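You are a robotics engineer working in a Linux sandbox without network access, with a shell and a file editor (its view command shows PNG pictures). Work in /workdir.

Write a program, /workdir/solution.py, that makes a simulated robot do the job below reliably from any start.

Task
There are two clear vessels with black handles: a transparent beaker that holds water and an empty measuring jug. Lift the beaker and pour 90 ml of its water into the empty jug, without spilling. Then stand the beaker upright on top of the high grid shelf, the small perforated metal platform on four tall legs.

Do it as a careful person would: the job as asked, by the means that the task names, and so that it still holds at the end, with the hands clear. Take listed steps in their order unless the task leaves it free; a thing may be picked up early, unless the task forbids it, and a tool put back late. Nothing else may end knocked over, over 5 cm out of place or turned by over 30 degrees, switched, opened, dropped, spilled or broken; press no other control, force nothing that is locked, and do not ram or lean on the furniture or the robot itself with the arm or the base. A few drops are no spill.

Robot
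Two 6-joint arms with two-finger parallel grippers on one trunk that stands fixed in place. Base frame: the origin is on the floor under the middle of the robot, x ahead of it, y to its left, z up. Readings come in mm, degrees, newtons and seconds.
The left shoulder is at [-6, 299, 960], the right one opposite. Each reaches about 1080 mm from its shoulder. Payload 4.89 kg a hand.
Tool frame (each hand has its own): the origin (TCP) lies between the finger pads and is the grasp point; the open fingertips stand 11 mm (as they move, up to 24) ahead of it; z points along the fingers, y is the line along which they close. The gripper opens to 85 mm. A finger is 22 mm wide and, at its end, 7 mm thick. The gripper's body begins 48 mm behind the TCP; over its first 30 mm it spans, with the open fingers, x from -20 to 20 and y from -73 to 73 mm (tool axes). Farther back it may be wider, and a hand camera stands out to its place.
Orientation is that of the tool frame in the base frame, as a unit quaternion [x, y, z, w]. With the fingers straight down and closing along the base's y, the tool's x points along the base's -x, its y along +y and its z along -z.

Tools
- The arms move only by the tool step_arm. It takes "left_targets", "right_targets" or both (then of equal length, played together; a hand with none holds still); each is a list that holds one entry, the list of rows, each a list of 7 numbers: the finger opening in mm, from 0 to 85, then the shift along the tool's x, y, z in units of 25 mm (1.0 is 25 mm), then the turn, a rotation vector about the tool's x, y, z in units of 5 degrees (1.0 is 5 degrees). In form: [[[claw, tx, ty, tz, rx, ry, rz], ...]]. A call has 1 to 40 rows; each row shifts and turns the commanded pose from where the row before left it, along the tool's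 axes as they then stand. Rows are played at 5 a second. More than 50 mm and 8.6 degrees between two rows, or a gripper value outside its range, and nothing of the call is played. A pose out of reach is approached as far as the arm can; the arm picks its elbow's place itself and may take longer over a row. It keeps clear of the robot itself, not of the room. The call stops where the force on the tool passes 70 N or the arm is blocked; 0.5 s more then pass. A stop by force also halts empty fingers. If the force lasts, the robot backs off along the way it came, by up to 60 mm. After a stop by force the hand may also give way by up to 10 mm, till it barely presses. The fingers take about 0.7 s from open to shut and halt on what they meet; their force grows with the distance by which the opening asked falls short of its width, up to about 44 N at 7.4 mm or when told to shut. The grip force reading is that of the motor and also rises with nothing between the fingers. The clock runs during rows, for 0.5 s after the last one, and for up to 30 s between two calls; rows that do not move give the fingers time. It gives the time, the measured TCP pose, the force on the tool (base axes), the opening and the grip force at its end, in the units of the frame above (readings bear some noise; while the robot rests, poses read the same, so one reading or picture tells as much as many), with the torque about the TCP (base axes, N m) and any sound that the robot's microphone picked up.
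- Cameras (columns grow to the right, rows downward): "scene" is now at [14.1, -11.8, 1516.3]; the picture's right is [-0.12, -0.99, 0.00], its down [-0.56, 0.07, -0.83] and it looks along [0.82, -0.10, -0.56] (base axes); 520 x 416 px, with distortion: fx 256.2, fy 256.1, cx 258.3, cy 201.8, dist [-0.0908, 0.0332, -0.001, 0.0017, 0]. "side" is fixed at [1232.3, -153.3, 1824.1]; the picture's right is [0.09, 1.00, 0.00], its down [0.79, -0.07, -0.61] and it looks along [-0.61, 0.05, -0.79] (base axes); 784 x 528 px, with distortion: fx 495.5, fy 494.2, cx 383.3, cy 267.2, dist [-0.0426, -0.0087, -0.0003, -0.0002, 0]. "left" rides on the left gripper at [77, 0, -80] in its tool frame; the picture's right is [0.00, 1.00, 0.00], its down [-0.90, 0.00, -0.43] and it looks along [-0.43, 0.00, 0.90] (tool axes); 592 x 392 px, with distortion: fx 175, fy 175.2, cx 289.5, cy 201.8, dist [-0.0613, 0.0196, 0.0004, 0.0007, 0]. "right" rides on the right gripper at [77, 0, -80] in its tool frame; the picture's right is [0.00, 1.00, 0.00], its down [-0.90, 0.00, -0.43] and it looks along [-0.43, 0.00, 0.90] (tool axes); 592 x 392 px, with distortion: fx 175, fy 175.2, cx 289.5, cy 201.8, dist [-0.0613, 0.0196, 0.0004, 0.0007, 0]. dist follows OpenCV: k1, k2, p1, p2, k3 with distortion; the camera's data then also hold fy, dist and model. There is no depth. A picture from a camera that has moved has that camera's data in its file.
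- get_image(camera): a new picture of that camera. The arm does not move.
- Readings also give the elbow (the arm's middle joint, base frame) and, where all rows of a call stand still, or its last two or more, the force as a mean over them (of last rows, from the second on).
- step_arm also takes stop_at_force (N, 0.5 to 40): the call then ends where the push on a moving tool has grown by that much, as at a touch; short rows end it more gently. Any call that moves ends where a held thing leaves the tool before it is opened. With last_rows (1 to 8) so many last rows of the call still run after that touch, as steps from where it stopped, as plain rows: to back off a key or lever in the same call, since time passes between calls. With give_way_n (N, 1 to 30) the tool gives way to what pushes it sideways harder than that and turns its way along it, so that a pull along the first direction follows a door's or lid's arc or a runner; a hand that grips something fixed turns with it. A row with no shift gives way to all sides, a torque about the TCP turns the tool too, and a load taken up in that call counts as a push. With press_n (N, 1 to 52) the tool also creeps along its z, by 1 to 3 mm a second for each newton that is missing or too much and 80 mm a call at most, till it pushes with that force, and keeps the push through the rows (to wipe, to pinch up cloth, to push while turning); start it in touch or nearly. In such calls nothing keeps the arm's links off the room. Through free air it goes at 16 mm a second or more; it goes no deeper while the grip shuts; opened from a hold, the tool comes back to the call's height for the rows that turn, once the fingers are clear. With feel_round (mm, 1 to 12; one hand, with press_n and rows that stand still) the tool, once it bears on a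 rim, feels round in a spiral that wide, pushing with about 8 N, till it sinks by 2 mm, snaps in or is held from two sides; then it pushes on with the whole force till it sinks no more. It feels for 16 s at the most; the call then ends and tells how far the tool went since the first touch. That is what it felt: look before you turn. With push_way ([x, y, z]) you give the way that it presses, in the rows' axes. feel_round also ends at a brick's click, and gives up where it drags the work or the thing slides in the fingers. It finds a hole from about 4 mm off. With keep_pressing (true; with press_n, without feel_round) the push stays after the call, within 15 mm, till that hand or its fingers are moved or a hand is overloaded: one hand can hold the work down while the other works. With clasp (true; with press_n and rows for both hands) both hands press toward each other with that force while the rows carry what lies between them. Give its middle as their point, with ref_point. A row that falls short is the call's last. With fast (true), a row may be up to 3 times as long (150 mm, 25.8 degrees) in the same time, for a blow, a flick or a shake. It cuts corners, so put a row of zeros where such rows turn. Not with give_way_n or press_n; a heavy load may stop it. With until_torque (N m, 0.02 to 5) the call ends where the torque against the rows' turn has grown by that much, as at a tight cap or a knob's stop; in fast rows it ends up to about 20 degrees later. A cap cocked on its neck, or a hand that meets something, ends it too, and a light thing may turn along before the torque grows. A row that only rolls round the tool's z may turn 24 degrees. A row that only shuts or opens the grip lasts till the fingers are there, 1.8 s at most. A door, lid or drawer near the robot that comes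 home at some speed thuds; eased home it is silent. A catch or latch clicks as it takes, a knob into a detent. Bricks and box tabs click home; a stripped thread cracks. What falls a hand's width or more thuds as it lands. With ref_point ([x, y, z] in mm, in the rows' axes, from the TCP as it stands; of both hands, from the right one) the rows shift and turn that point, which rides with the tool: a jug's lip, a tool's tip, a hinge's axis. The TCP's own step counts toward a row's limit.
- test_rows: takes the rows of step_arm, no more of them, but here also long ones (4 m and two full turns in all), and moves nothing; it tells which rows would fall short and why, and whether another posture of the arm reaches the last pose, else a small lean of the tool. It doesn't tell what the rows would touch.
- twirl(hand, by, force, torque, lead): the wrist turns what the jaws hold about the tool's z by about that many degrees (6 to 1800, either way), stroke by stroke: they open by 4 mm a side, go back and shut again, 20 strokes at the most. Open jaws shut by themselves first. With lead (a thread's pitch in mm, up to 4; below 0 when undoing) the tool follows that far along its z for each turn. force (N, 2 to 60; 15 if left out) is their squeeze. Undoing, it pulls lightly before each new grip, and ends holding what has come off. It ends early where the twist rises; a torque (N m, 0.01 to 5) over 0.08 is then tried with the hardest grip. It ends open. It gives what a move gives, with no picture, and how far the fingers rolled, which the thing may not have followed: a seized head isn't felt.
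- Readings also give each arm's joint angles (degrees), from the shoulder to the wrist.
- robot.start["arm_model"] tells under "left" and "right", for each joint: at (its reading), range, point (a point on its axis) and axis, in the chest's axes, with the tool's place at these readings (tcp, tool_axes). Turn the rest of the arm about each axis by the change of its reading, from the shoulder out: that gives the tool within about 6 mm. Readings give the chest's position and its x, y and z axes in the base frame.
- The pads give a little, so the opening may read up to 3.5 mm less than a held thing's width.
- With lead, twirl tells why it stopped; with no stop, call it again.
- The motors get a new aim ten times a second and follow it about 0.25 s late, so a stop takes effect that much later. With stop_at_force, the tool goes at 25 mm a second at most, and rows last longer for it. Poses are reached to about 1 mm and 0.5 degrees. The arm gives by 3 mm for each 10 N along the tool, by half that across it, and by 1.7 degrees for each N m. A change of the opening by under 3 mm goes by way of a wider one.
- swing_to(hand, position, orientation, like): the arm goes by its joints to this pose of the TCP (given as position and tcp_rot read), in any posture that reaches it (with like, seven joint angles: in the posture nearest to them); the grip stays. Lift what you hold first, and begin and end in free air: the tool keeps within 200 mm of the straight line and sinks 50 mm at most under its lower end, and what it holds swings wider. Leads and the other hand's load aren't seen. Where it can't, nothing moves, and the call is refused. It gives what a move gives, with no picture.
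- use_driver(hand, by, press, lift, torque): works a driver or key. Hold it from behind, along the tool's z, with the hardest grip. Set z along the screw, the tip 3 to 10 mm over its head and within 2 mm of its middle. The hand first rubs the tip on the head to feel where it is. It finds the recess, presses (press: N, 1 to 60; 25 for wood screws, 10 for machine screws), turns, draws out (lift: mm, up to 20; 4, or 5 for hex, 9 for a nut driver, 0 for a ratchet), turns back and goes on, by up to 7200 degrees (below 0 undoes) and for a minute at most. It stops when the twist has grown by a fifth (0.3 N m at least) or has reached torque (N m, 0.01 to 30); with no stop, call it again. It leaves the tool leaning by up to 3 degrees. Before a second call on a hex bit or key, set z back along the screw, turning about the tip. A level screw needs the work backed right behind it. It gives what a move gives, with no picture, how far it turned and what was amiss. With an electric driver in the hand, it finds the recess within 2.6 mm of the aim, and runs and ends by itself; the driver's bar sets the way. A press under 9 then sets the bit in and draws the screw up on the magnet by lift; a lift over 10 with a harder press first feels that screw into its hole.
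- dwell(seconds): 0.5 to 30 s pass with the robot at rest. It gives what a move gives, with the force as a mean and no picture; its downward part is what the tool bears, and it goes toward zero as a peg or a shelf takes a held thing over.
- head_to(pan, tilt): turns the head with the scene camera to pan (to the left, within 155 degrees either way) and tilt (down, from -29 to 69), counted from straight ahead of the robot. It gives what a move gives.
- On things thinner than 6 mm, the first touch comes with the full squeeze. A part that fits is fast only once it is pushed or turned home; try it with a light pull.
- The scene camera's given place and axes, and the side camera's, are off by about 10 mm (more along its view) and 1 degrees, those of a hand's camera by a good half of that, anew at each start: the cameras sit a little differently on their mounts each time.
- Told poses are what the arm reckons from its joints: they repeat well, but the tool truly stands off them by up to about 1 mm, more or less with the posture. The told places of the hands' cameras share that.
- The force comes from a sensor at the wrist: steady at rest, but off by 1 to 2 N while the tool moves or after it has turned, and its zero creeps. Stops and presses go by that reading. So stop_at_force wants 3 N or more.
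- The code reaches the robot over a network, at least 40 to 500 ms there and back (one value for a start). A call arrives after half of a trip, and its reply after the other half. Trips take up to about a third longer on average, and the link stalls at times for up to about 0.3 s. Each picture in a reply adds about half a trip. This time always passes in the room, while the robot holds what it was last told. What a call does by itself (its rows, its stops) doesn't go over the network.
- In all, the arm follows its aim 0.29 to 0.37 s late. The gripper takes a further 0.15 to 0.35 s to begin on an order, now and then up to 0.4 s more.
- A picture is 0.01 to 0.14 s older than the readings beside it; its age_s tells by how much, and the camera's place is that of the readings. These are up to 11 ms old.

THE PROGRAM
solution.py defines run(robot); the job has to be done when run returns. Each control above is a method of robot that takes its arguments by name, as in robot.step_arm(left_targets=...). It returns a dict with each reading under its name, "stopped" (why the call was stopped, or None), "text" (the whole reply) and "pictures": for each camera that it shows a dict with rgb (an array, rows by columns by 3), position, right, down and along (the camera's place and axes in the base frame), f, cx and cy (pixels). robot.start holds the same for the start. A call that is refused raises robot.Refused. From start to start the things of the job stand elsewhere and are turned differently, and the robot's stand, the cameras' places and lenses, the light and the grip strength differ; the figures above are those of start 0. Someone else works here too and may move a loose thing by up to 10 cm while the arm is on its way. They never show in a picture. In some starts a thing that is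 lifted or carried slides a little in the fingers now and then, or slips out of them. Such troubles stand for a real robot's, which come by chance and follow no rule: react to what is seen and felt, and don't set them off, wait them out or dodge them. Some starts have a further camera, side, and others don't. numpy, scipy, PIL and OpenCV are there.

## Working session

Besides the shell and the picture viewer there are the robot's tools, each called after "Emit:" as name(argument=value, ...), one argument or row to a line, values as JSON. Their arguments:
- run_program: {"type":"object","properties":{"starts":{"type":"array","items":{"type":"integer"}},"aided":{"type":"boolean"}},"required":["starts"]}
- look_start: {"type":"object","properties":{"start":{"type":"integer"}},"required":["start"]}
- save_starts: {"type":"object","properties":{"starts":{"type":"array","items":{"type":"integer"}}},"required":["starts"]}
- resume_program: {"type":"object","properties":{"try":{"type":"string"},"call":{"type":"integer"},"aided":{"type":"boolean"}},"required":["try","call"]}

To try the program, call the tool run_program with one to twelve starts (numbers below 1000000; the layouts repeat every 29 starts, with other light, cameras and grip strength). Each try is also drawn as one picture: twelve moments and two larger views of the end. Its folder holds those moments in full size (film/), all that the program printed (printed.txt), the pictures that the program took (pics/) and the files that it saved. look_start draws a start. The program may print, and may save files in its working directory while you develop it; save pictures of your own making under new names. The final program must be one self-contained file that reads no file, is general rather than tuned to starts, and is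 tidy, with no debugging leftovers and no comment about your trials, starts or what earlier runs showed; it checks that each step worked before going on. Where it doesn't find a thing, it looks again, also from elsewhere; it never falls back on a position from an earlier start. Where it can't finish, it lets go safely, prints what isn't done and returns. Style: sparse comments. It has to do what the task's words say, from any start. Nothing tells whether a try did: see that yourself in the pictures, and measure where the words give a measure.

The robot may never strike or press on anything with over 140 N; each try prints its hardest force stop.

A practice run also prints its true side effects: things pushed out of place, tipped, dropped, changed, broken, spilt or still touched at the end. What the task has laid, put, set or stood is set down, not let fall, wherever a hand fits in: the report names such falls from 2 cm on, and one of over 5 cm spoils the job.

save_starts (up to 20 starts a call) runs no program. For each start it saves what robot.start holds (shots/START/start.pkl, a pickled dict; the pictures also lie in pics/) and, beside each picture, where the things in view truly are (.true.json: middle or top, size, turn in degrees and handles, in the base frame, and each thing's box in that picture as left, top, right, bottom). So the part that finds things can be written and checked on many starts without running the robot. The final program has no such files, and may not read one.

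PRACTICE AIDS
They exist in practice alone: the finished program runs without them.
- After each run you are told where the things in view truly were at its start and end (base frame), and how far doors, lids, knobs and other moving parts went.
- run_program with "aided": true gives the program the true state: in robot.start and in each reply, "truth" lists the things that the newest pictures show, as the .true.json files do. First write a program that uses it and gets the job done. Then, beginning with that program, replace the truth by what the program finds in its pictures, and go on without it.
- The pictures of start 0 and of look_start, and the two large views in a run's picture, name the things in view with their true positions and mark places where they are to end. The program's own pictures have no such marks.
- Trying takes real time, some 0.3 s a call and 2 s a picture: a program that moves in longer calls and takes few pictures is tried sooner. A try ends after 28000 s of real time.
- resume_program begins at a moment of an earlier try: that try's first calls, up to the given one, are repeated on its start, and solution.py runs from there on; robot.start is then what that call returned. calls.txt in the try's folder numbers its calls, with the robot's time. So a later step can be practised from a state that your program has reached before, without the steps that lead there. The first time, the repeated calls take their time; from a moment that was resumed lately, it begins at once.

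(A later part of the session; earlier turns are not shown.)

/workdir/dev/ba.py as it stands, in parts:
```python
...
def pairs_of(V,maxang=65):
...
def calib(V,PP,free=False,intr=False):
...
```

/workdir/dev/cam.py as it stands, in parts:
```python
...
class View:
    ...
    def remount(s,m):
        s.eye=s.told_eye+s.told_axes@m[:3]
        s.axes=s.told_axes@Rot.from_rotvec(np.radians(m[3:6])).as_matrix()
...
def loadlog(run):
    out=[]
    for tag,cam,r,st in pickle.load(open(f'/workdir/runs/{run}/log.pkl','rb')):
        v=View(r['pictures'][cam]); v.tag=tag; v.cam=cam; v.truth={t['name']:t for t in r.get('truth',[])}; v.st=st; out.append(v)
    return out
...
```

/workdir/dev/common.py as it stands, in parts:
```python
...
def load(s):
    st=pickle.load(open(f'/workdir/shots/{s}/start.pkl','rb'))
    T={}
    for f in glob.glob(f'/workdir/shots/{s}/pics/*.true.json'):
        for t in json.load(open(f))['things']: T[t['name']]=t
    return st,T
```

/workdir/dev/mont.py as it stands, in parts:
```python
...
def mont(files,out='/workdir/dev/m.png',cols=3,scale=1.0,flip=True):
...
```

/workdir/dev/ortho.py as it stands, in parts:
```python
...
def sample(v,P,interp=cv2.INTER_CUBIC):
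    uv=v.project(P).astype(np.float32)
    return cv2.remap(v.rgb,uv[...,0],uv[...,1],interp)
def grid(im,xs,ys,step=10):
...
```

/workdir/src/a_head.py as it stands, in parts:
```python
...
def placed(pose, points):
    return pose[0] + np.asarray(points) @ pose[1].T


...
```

View /workdir/runs/006_start3/film.png

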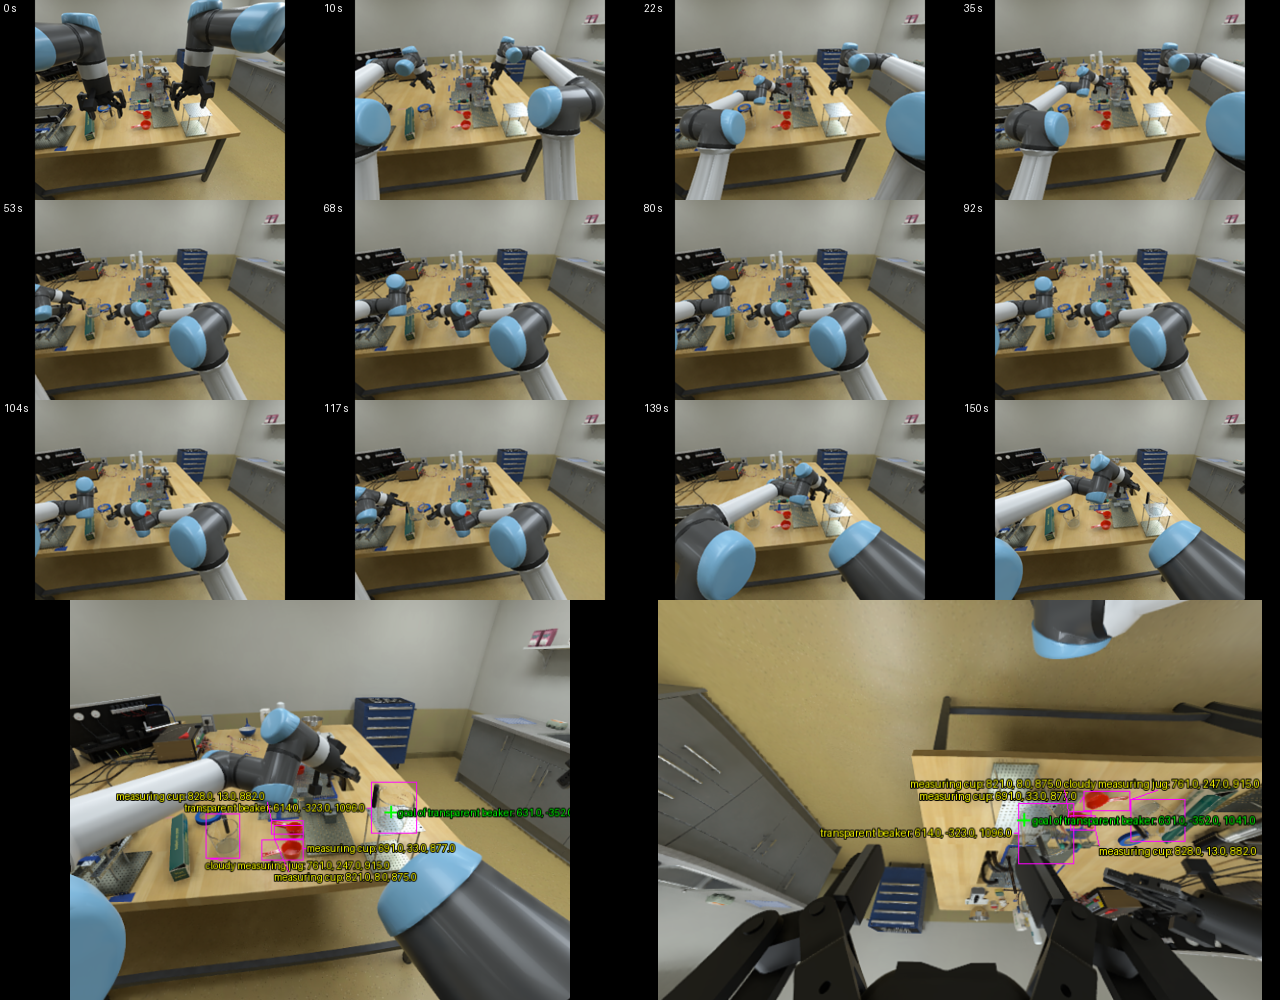

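```bash
cd /workdir/dev && cat > show.py <<'E'
import sys; from cam import *; from mont import mont
def lab(v):
    im=np.ascontiguousarray(v.rgb[::-1,::-1,::-1]); cv2.putText(im,v.cam+' '+v.tag,(5,15),0,.5,(0,255,255),1); return im
ims=[]
for spec in sys.argv[3:]:
    run,cam,tags=spec.split(':'); V=loadlog(run)
    for t in tags.split(','): ims+=[lab(v) for v in V if v.tag==t and v.cam[0]==cam][:1]
mont(ims,cols=int(sys.argv[1]),scale=float(sys.argv[2]))
E
python3 show.py 3 1.1 006_start3:l:held,lift,over2 006_start13:l:held,lift3,over2 006_start5:l:pre100,pre50,over2
```

```text
(no output)
```

View /workdir/dev/m.png

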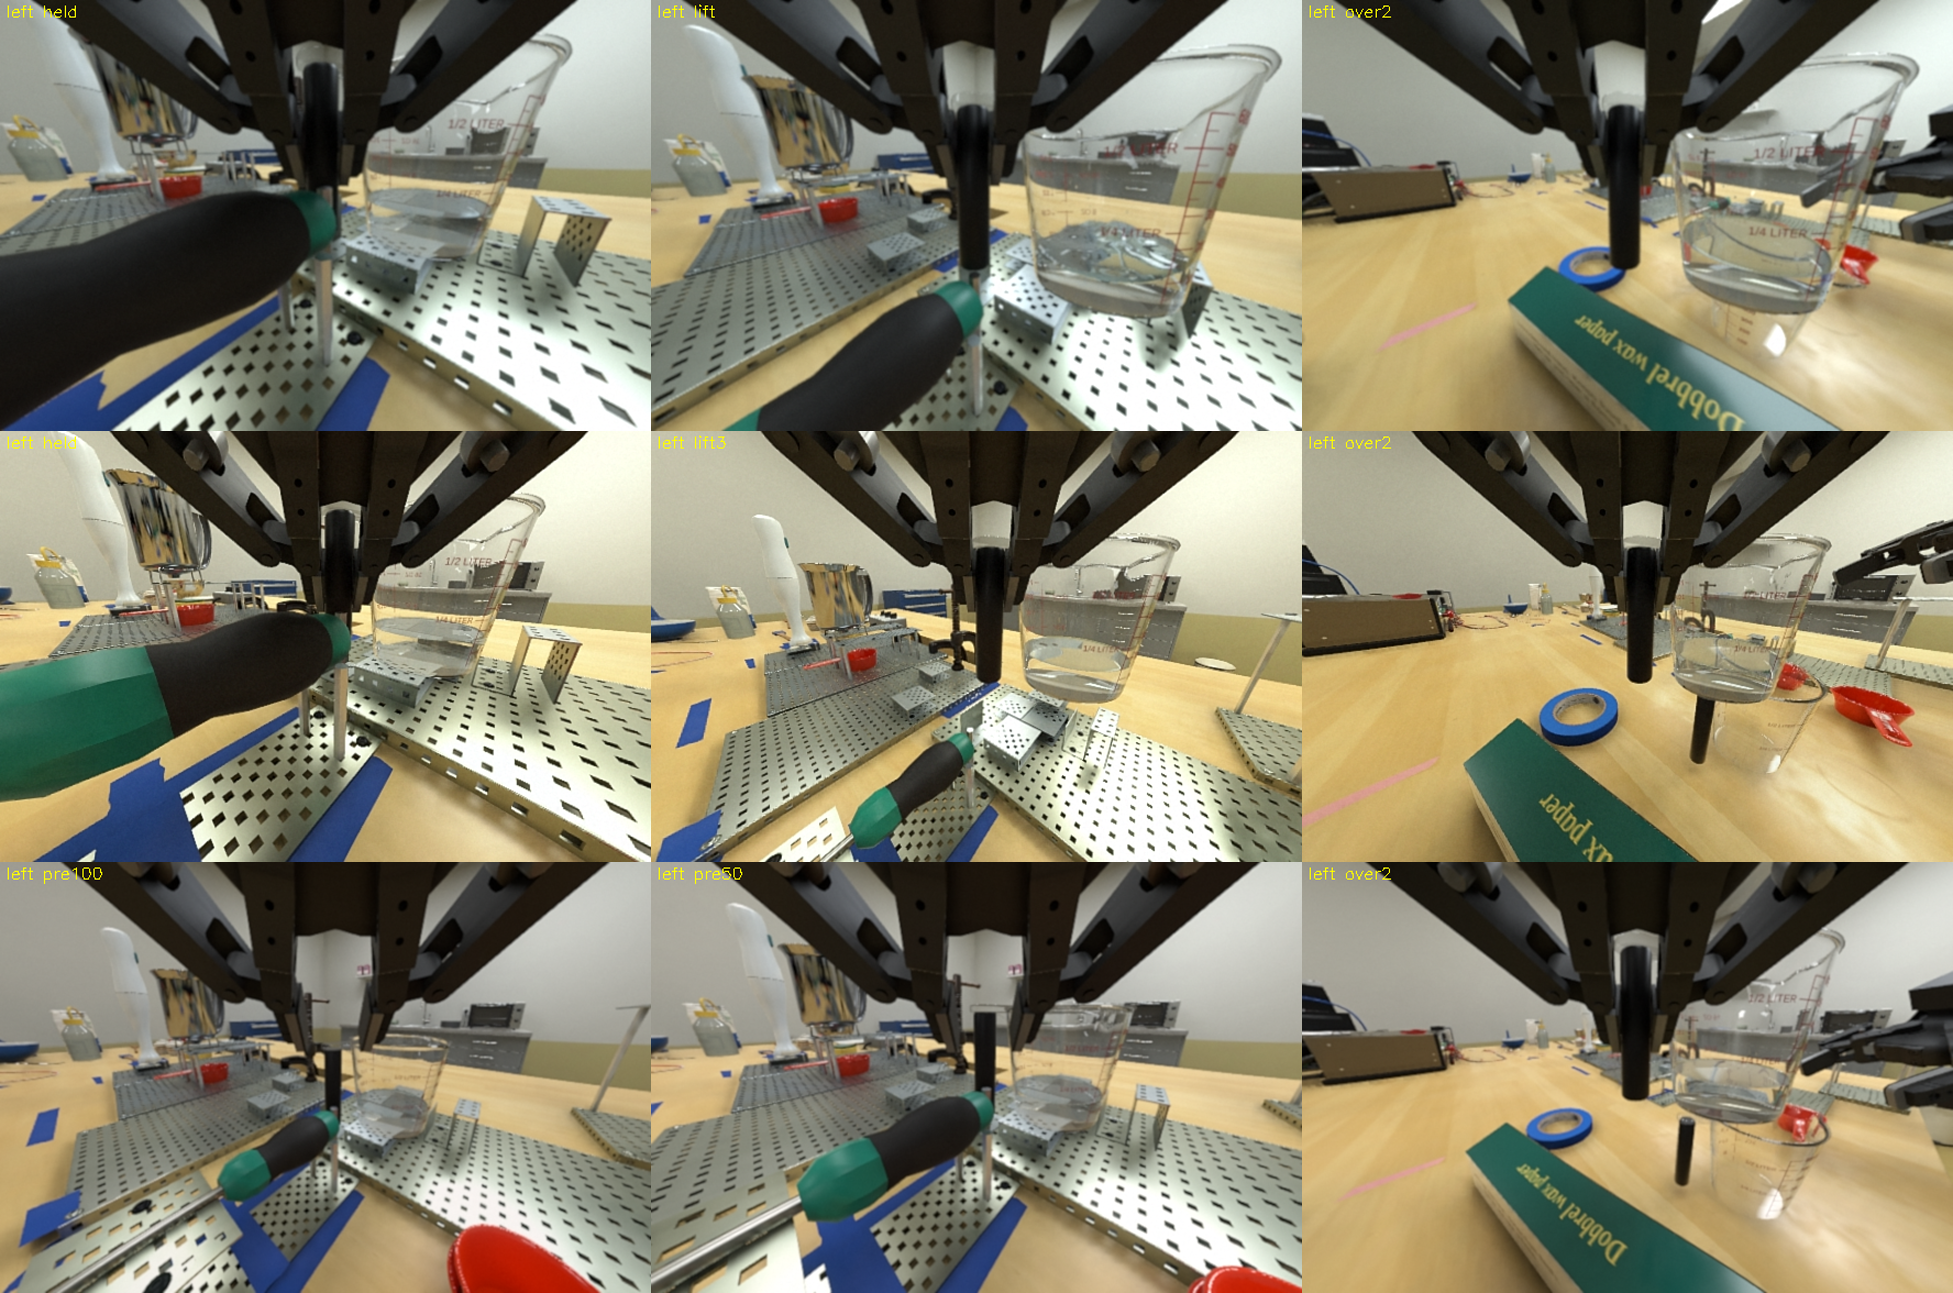

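```bash
cd /workdir/dev && cat > prep.py <<'E'
import sys; from ba import *
for run in sys.argv[1:]:
    V=loadlog(run)
    for cam in ('left','right'):
        W=[v for v in V if v.cam==cam and v.tag[0]=='s' and v.tag[1].isdigit()]
        print(run,cam,end=' '); x=calib(W,pairs_of(W))
        W=[v for v in V if v.cam==cam and (v.tag[0]=='s' or v.tag in ('pre150','pre100','pre50','w0','w1','w2','w3','e0','e2','b130','b55'))]
        print(run,cam,end=' '); x=calib(W,pairs_of(W))
        for v in V:
            if v.cam==cam: v.remount(x[:6]); v.mount=x[:6]
    for v in V: v.__dict__.pop('desc',None); v.__dict__.pop('uv',None)
    pickle.dump(V,open(f'/workdir/dev/{run}.pkl','wb'))
E
time python3 prep.py 006_start0 006_start1 006_start3 006_start5 006_start11 006_start13 | cut -c1-220
cat > t1.py <<'E'
from cam import *; from mont import mont
ims=[]
for run,tag in (('006_start3','over2'),('006_start13','lift3'),('006_start5','p62'),('006_start1','over2')):
    V=pickle.load(open(run+'.pkl','rb')); v=[v for v in V if v.tag==tag][0]
    L=np.log(v.rgb.astype(np.float32)+12); r=L[...,0]-L[...,1]
    r=cv2.GaussianBlur(r,(0,0),.6); r=r-cv2.medianBlur(r,5)*0-cv2.morphologyEx(r,cv2.MORPH_OPEN,np.ones((7,7)))
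    for im in (v.rgb[...,::-1],np.clip(r*700,0,255).astype(np.uint8)[...,None].repeat(3,2)):
        ims.append(cv2.resize(im[::-1,::-1][20:300,270:580],None,fx=1.6,fy=1.6,interpolation=cv2.INTER_CUBIC))
cv2.imwrite('m.png',np.vstack([np.hstack(ims[0::2]),np.hstack(ims[1::2])]))
E
python3 t1.py
```

```text
006_start0 left n 430 inl 192 med 0.223 x [-4.53  1.76 16.93 -0.13  0.19  0.28  0.    0.    0.  ] sd [0.727 0.839 1.257 0.075 0.061 0.092]
006_start0 left n 1744 inl 624 med 0.186 x [-5.12  0.35 17.64 -0.16  0.29  0.27  0.    0.    0.  ] sd [0.457 0.503 0.558 0.034 0.035 0.036]
006_start0 right n 638 inl 266 med 0.174 x [ 0.37  2.71 -0.6  -0.3  -0.05 -0.01  0.    0.    0.  ] sd [0.509 0.633 1.256 0.052 0.049 0.076]
006_start0 right n 2990 inl 1511 med 0.167 x [-1.58  3.32  0.18 -0.19  0.02  0.25  0.    0.    0.  ] sd [0.368 0.444 0.351 0.032 0.031 0.027]
006_start1 left n 407 inl 175 med 0.225 x [ 1.38  3.5   4.29 -0.34  0.11  0.7   0.    0.    0.  ] sd [0.694 0.998 1.16  0.092 0.06  0.101]
006_start1 left n 1638 inl 589 med 0.187 x [-0.15  3.2   8.11 -0.16  0.16  0.77  0.    0.    0.  ] sd [0.334 0.504 0.432 0.036 0.033 0.037]
006_start1 right n 542 inl 212 med 0.158 x [ 2.33  2.73 -3.06 -0.47 -0.01 -0.06  0.    0.    0.  ] sd [0.731 0.844 1.181 0.069 0.069 0.096]
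006_start1 right n 2658 inl 1438 med 0.123 x [ 3.43  3.42 -1.46 -0.35 -0.06 -0.07  0.    0.    0.  ] sd [0.42  0.607 0.557 0.04  0.037 0.028]
006_start3 left n 464 inl 237 med 0.203 x [-4.59  5.15  5.41  0.55 -0.04  0.32  0.    0.    0.  ] sd [0.716 0.849 1.138 0.073 0.054 0.085]
006_start3 left n 1887 inl 833 med 0.184 x [-6.11  4.5   6.22  0.61  0.11  0.19  0.    0.    0.  ] sd [0.434 0.541 0.513 0.034 0.033 0.035]
006_start3 right n 558 inl 276 med 0.155 x [ 1.07 -2.72  3.01 -1.13  0.31 -1.05  0.    0.    0.  ] sd [0.691 0.828 1.274 0.061 0.055 0.08 ]
006_start3 right n 2196 inl 1090 med 0.144 x [ 2.03 -2.59  5.83 -1.01  0.28 -1.    0.    0.    0.  ] sd [0.368 0.503 0.377 0.035 0.025 0.025]
006_start5 left n 481 inl 240 med 0.198 x [ 0.8   2.53 -0.23 -0.81 -0.2   0.03  0.    0.    0.  ] sd [0.557 0.848 0.89  0.077 0.052 0.077]
006_start5 left n 1890 inl 778 med 0.169 x [ 0.66  1.92 -0.74 -0.92 -0.19  0.08  0.    0.    0.  ] sd [0.39  0.58  0.557 0.037 0.035 0.039]
006_start5 right n 542 inl 250 med 0.145 x [-1.82  1.72 -5.66  0.05  0.06  0.47  0.    0.    0.  ] sd [0.657 0.68  1.06  0.054 0.056 0.08 ]
006_start5 right n 2529 inl 1397 med 0.138 x [-2.53  1.5  -6.71 -0.01  0.06  0.55  0.    0.    0.  ] sd [0.359 0.503 0.418 0.033 0.033 0.026]
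006_start11 left n 545 inl 247 med 0.191 x [ 4.13  3.69  1.97 -0.05 -0.52  0.33  0.    0.    0.  ] sd [0.587 0.792 0.978 0.069 0.05  0.08 ]
006_start11 left n 2025 inl 774 med 0.179 x [ 4.37  3.29  0.94 -0.17 -0.52  0.31  0.    0.    0.  ] sd [0.376 0.531 0.499 0.035 0.034 0.038]
006_start11 right n 790 inl 415 med 0.167 x [ 4.78 -2.6   5.58 -0.41  0.04  0.22  0.    0.    0.  ] sd [0.507 0.653 0.923 0.049 0.041 0.055]
006_start11 right n 3235 inl 1935 med 0.147 x [ 4.62 -2.18  4.74 -0.36 -0.    0.24  0.    0.    0.  ] sd [0.334 0.458 0.324 0.032 0.025 0.022]
006_start13 left n 436 inl 189 med 0.186 x [  2.82  -3.34 -11.23   0.19   0.48  -0.52   0.     0.     0.  ] sd [0.704 0.953 1.065 0.077 0.062 0.087]
006_start13 left n 1800 inl 661 med 0.185 x [  4.23  -2.41 -11.59   0.3    0.38  -0.6    0.     0.     0.  ] sd [0.443 0.635 0.555 0.038 0.036 0.037]
006_start13 right n 459 inl 182 med 0.14 x [-1.160e+00  1.660e+00 -1.027e+01 -1.700e-01  1.000e-02  4.900e-01
  0.000e+00  0.000e+00  0.000e+00] sd [0.648 0.866 1.233 0.072 0.065 0.092]
006_start13 right n 2422 inl 1403 med 0.137 x [ -1.14   2.36 -10.87  -0.14  -0.02   0.46   0.     0.     0.  ] sd [0.414 0.59  0.445 0.038 0.034 0.031]
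real	0m22.180s
user	0m39.274s
sys	0m0.859s
```

View /workdir/dev/m.png

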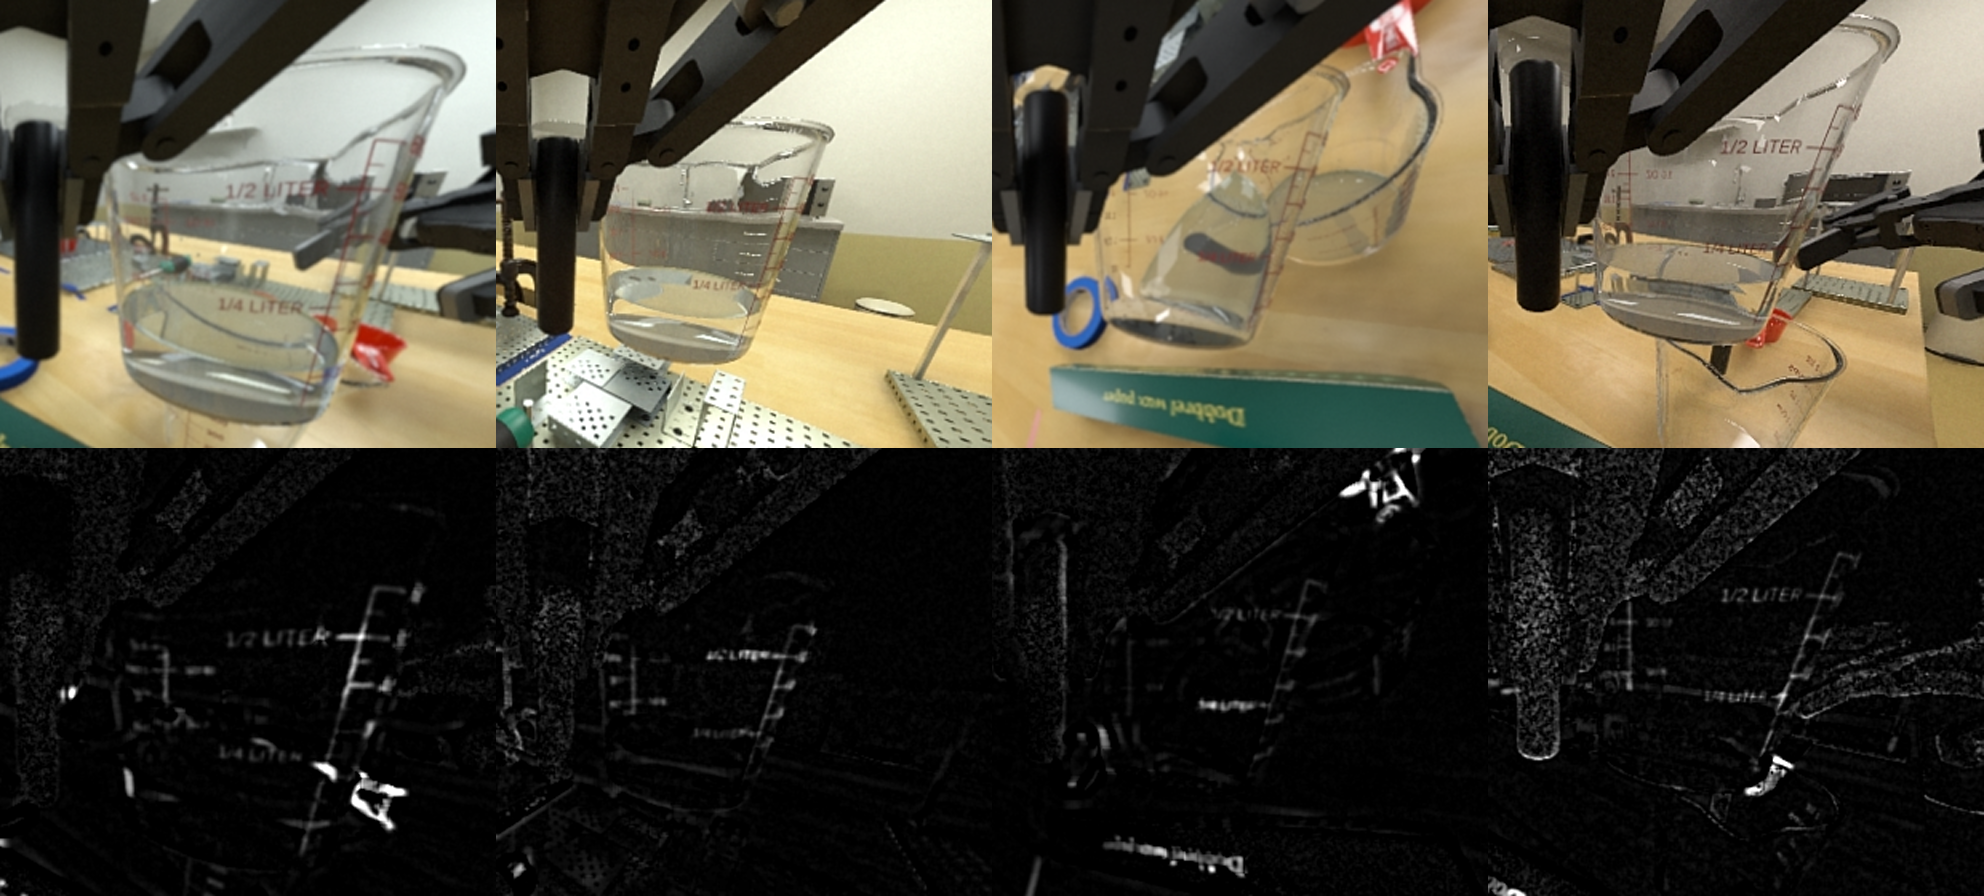

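```bash
cd /workdir/dev && python3 show.py 3 1.1 006_start3:l:s0,s1,s2,s3,s4,s5 006_start3:r:s0,s1,s2,s3,s4,s5; cat > t2.py <<'E'
from cam import *
# gripper outline in the tool plane x=11
import sys; sys.path.insert(0,'..'); from solution import *
ims=[]
for run,tag in (('006_start5','s0'),('006_start5','pre150'),('006_start5','lift3')):
    V=pickle.load(open(run+'.pkl','rb')); v=[v for v in V if v.tag==tag][0]
    tool=np.array(v.st['left_position']),Rotation.from_quat(v.st['left_tcp_rot']).as_matrix()
    ys=np.arange(-110,110,.4); zs=np.arange(40,-90,-.4); Yy,Z=np.meshgrid(ys,zs)
    from ortho import sample,grid
    ims.append(grid(sample(v,placed(tool,np.stack([11+0*Z,Yy,Z],-1))),ys,zs))
cv2.imwrite('m2.png',np.hstack(ims)[...,::-1])
E
python3 t2.py
```

```text
(no output)
```

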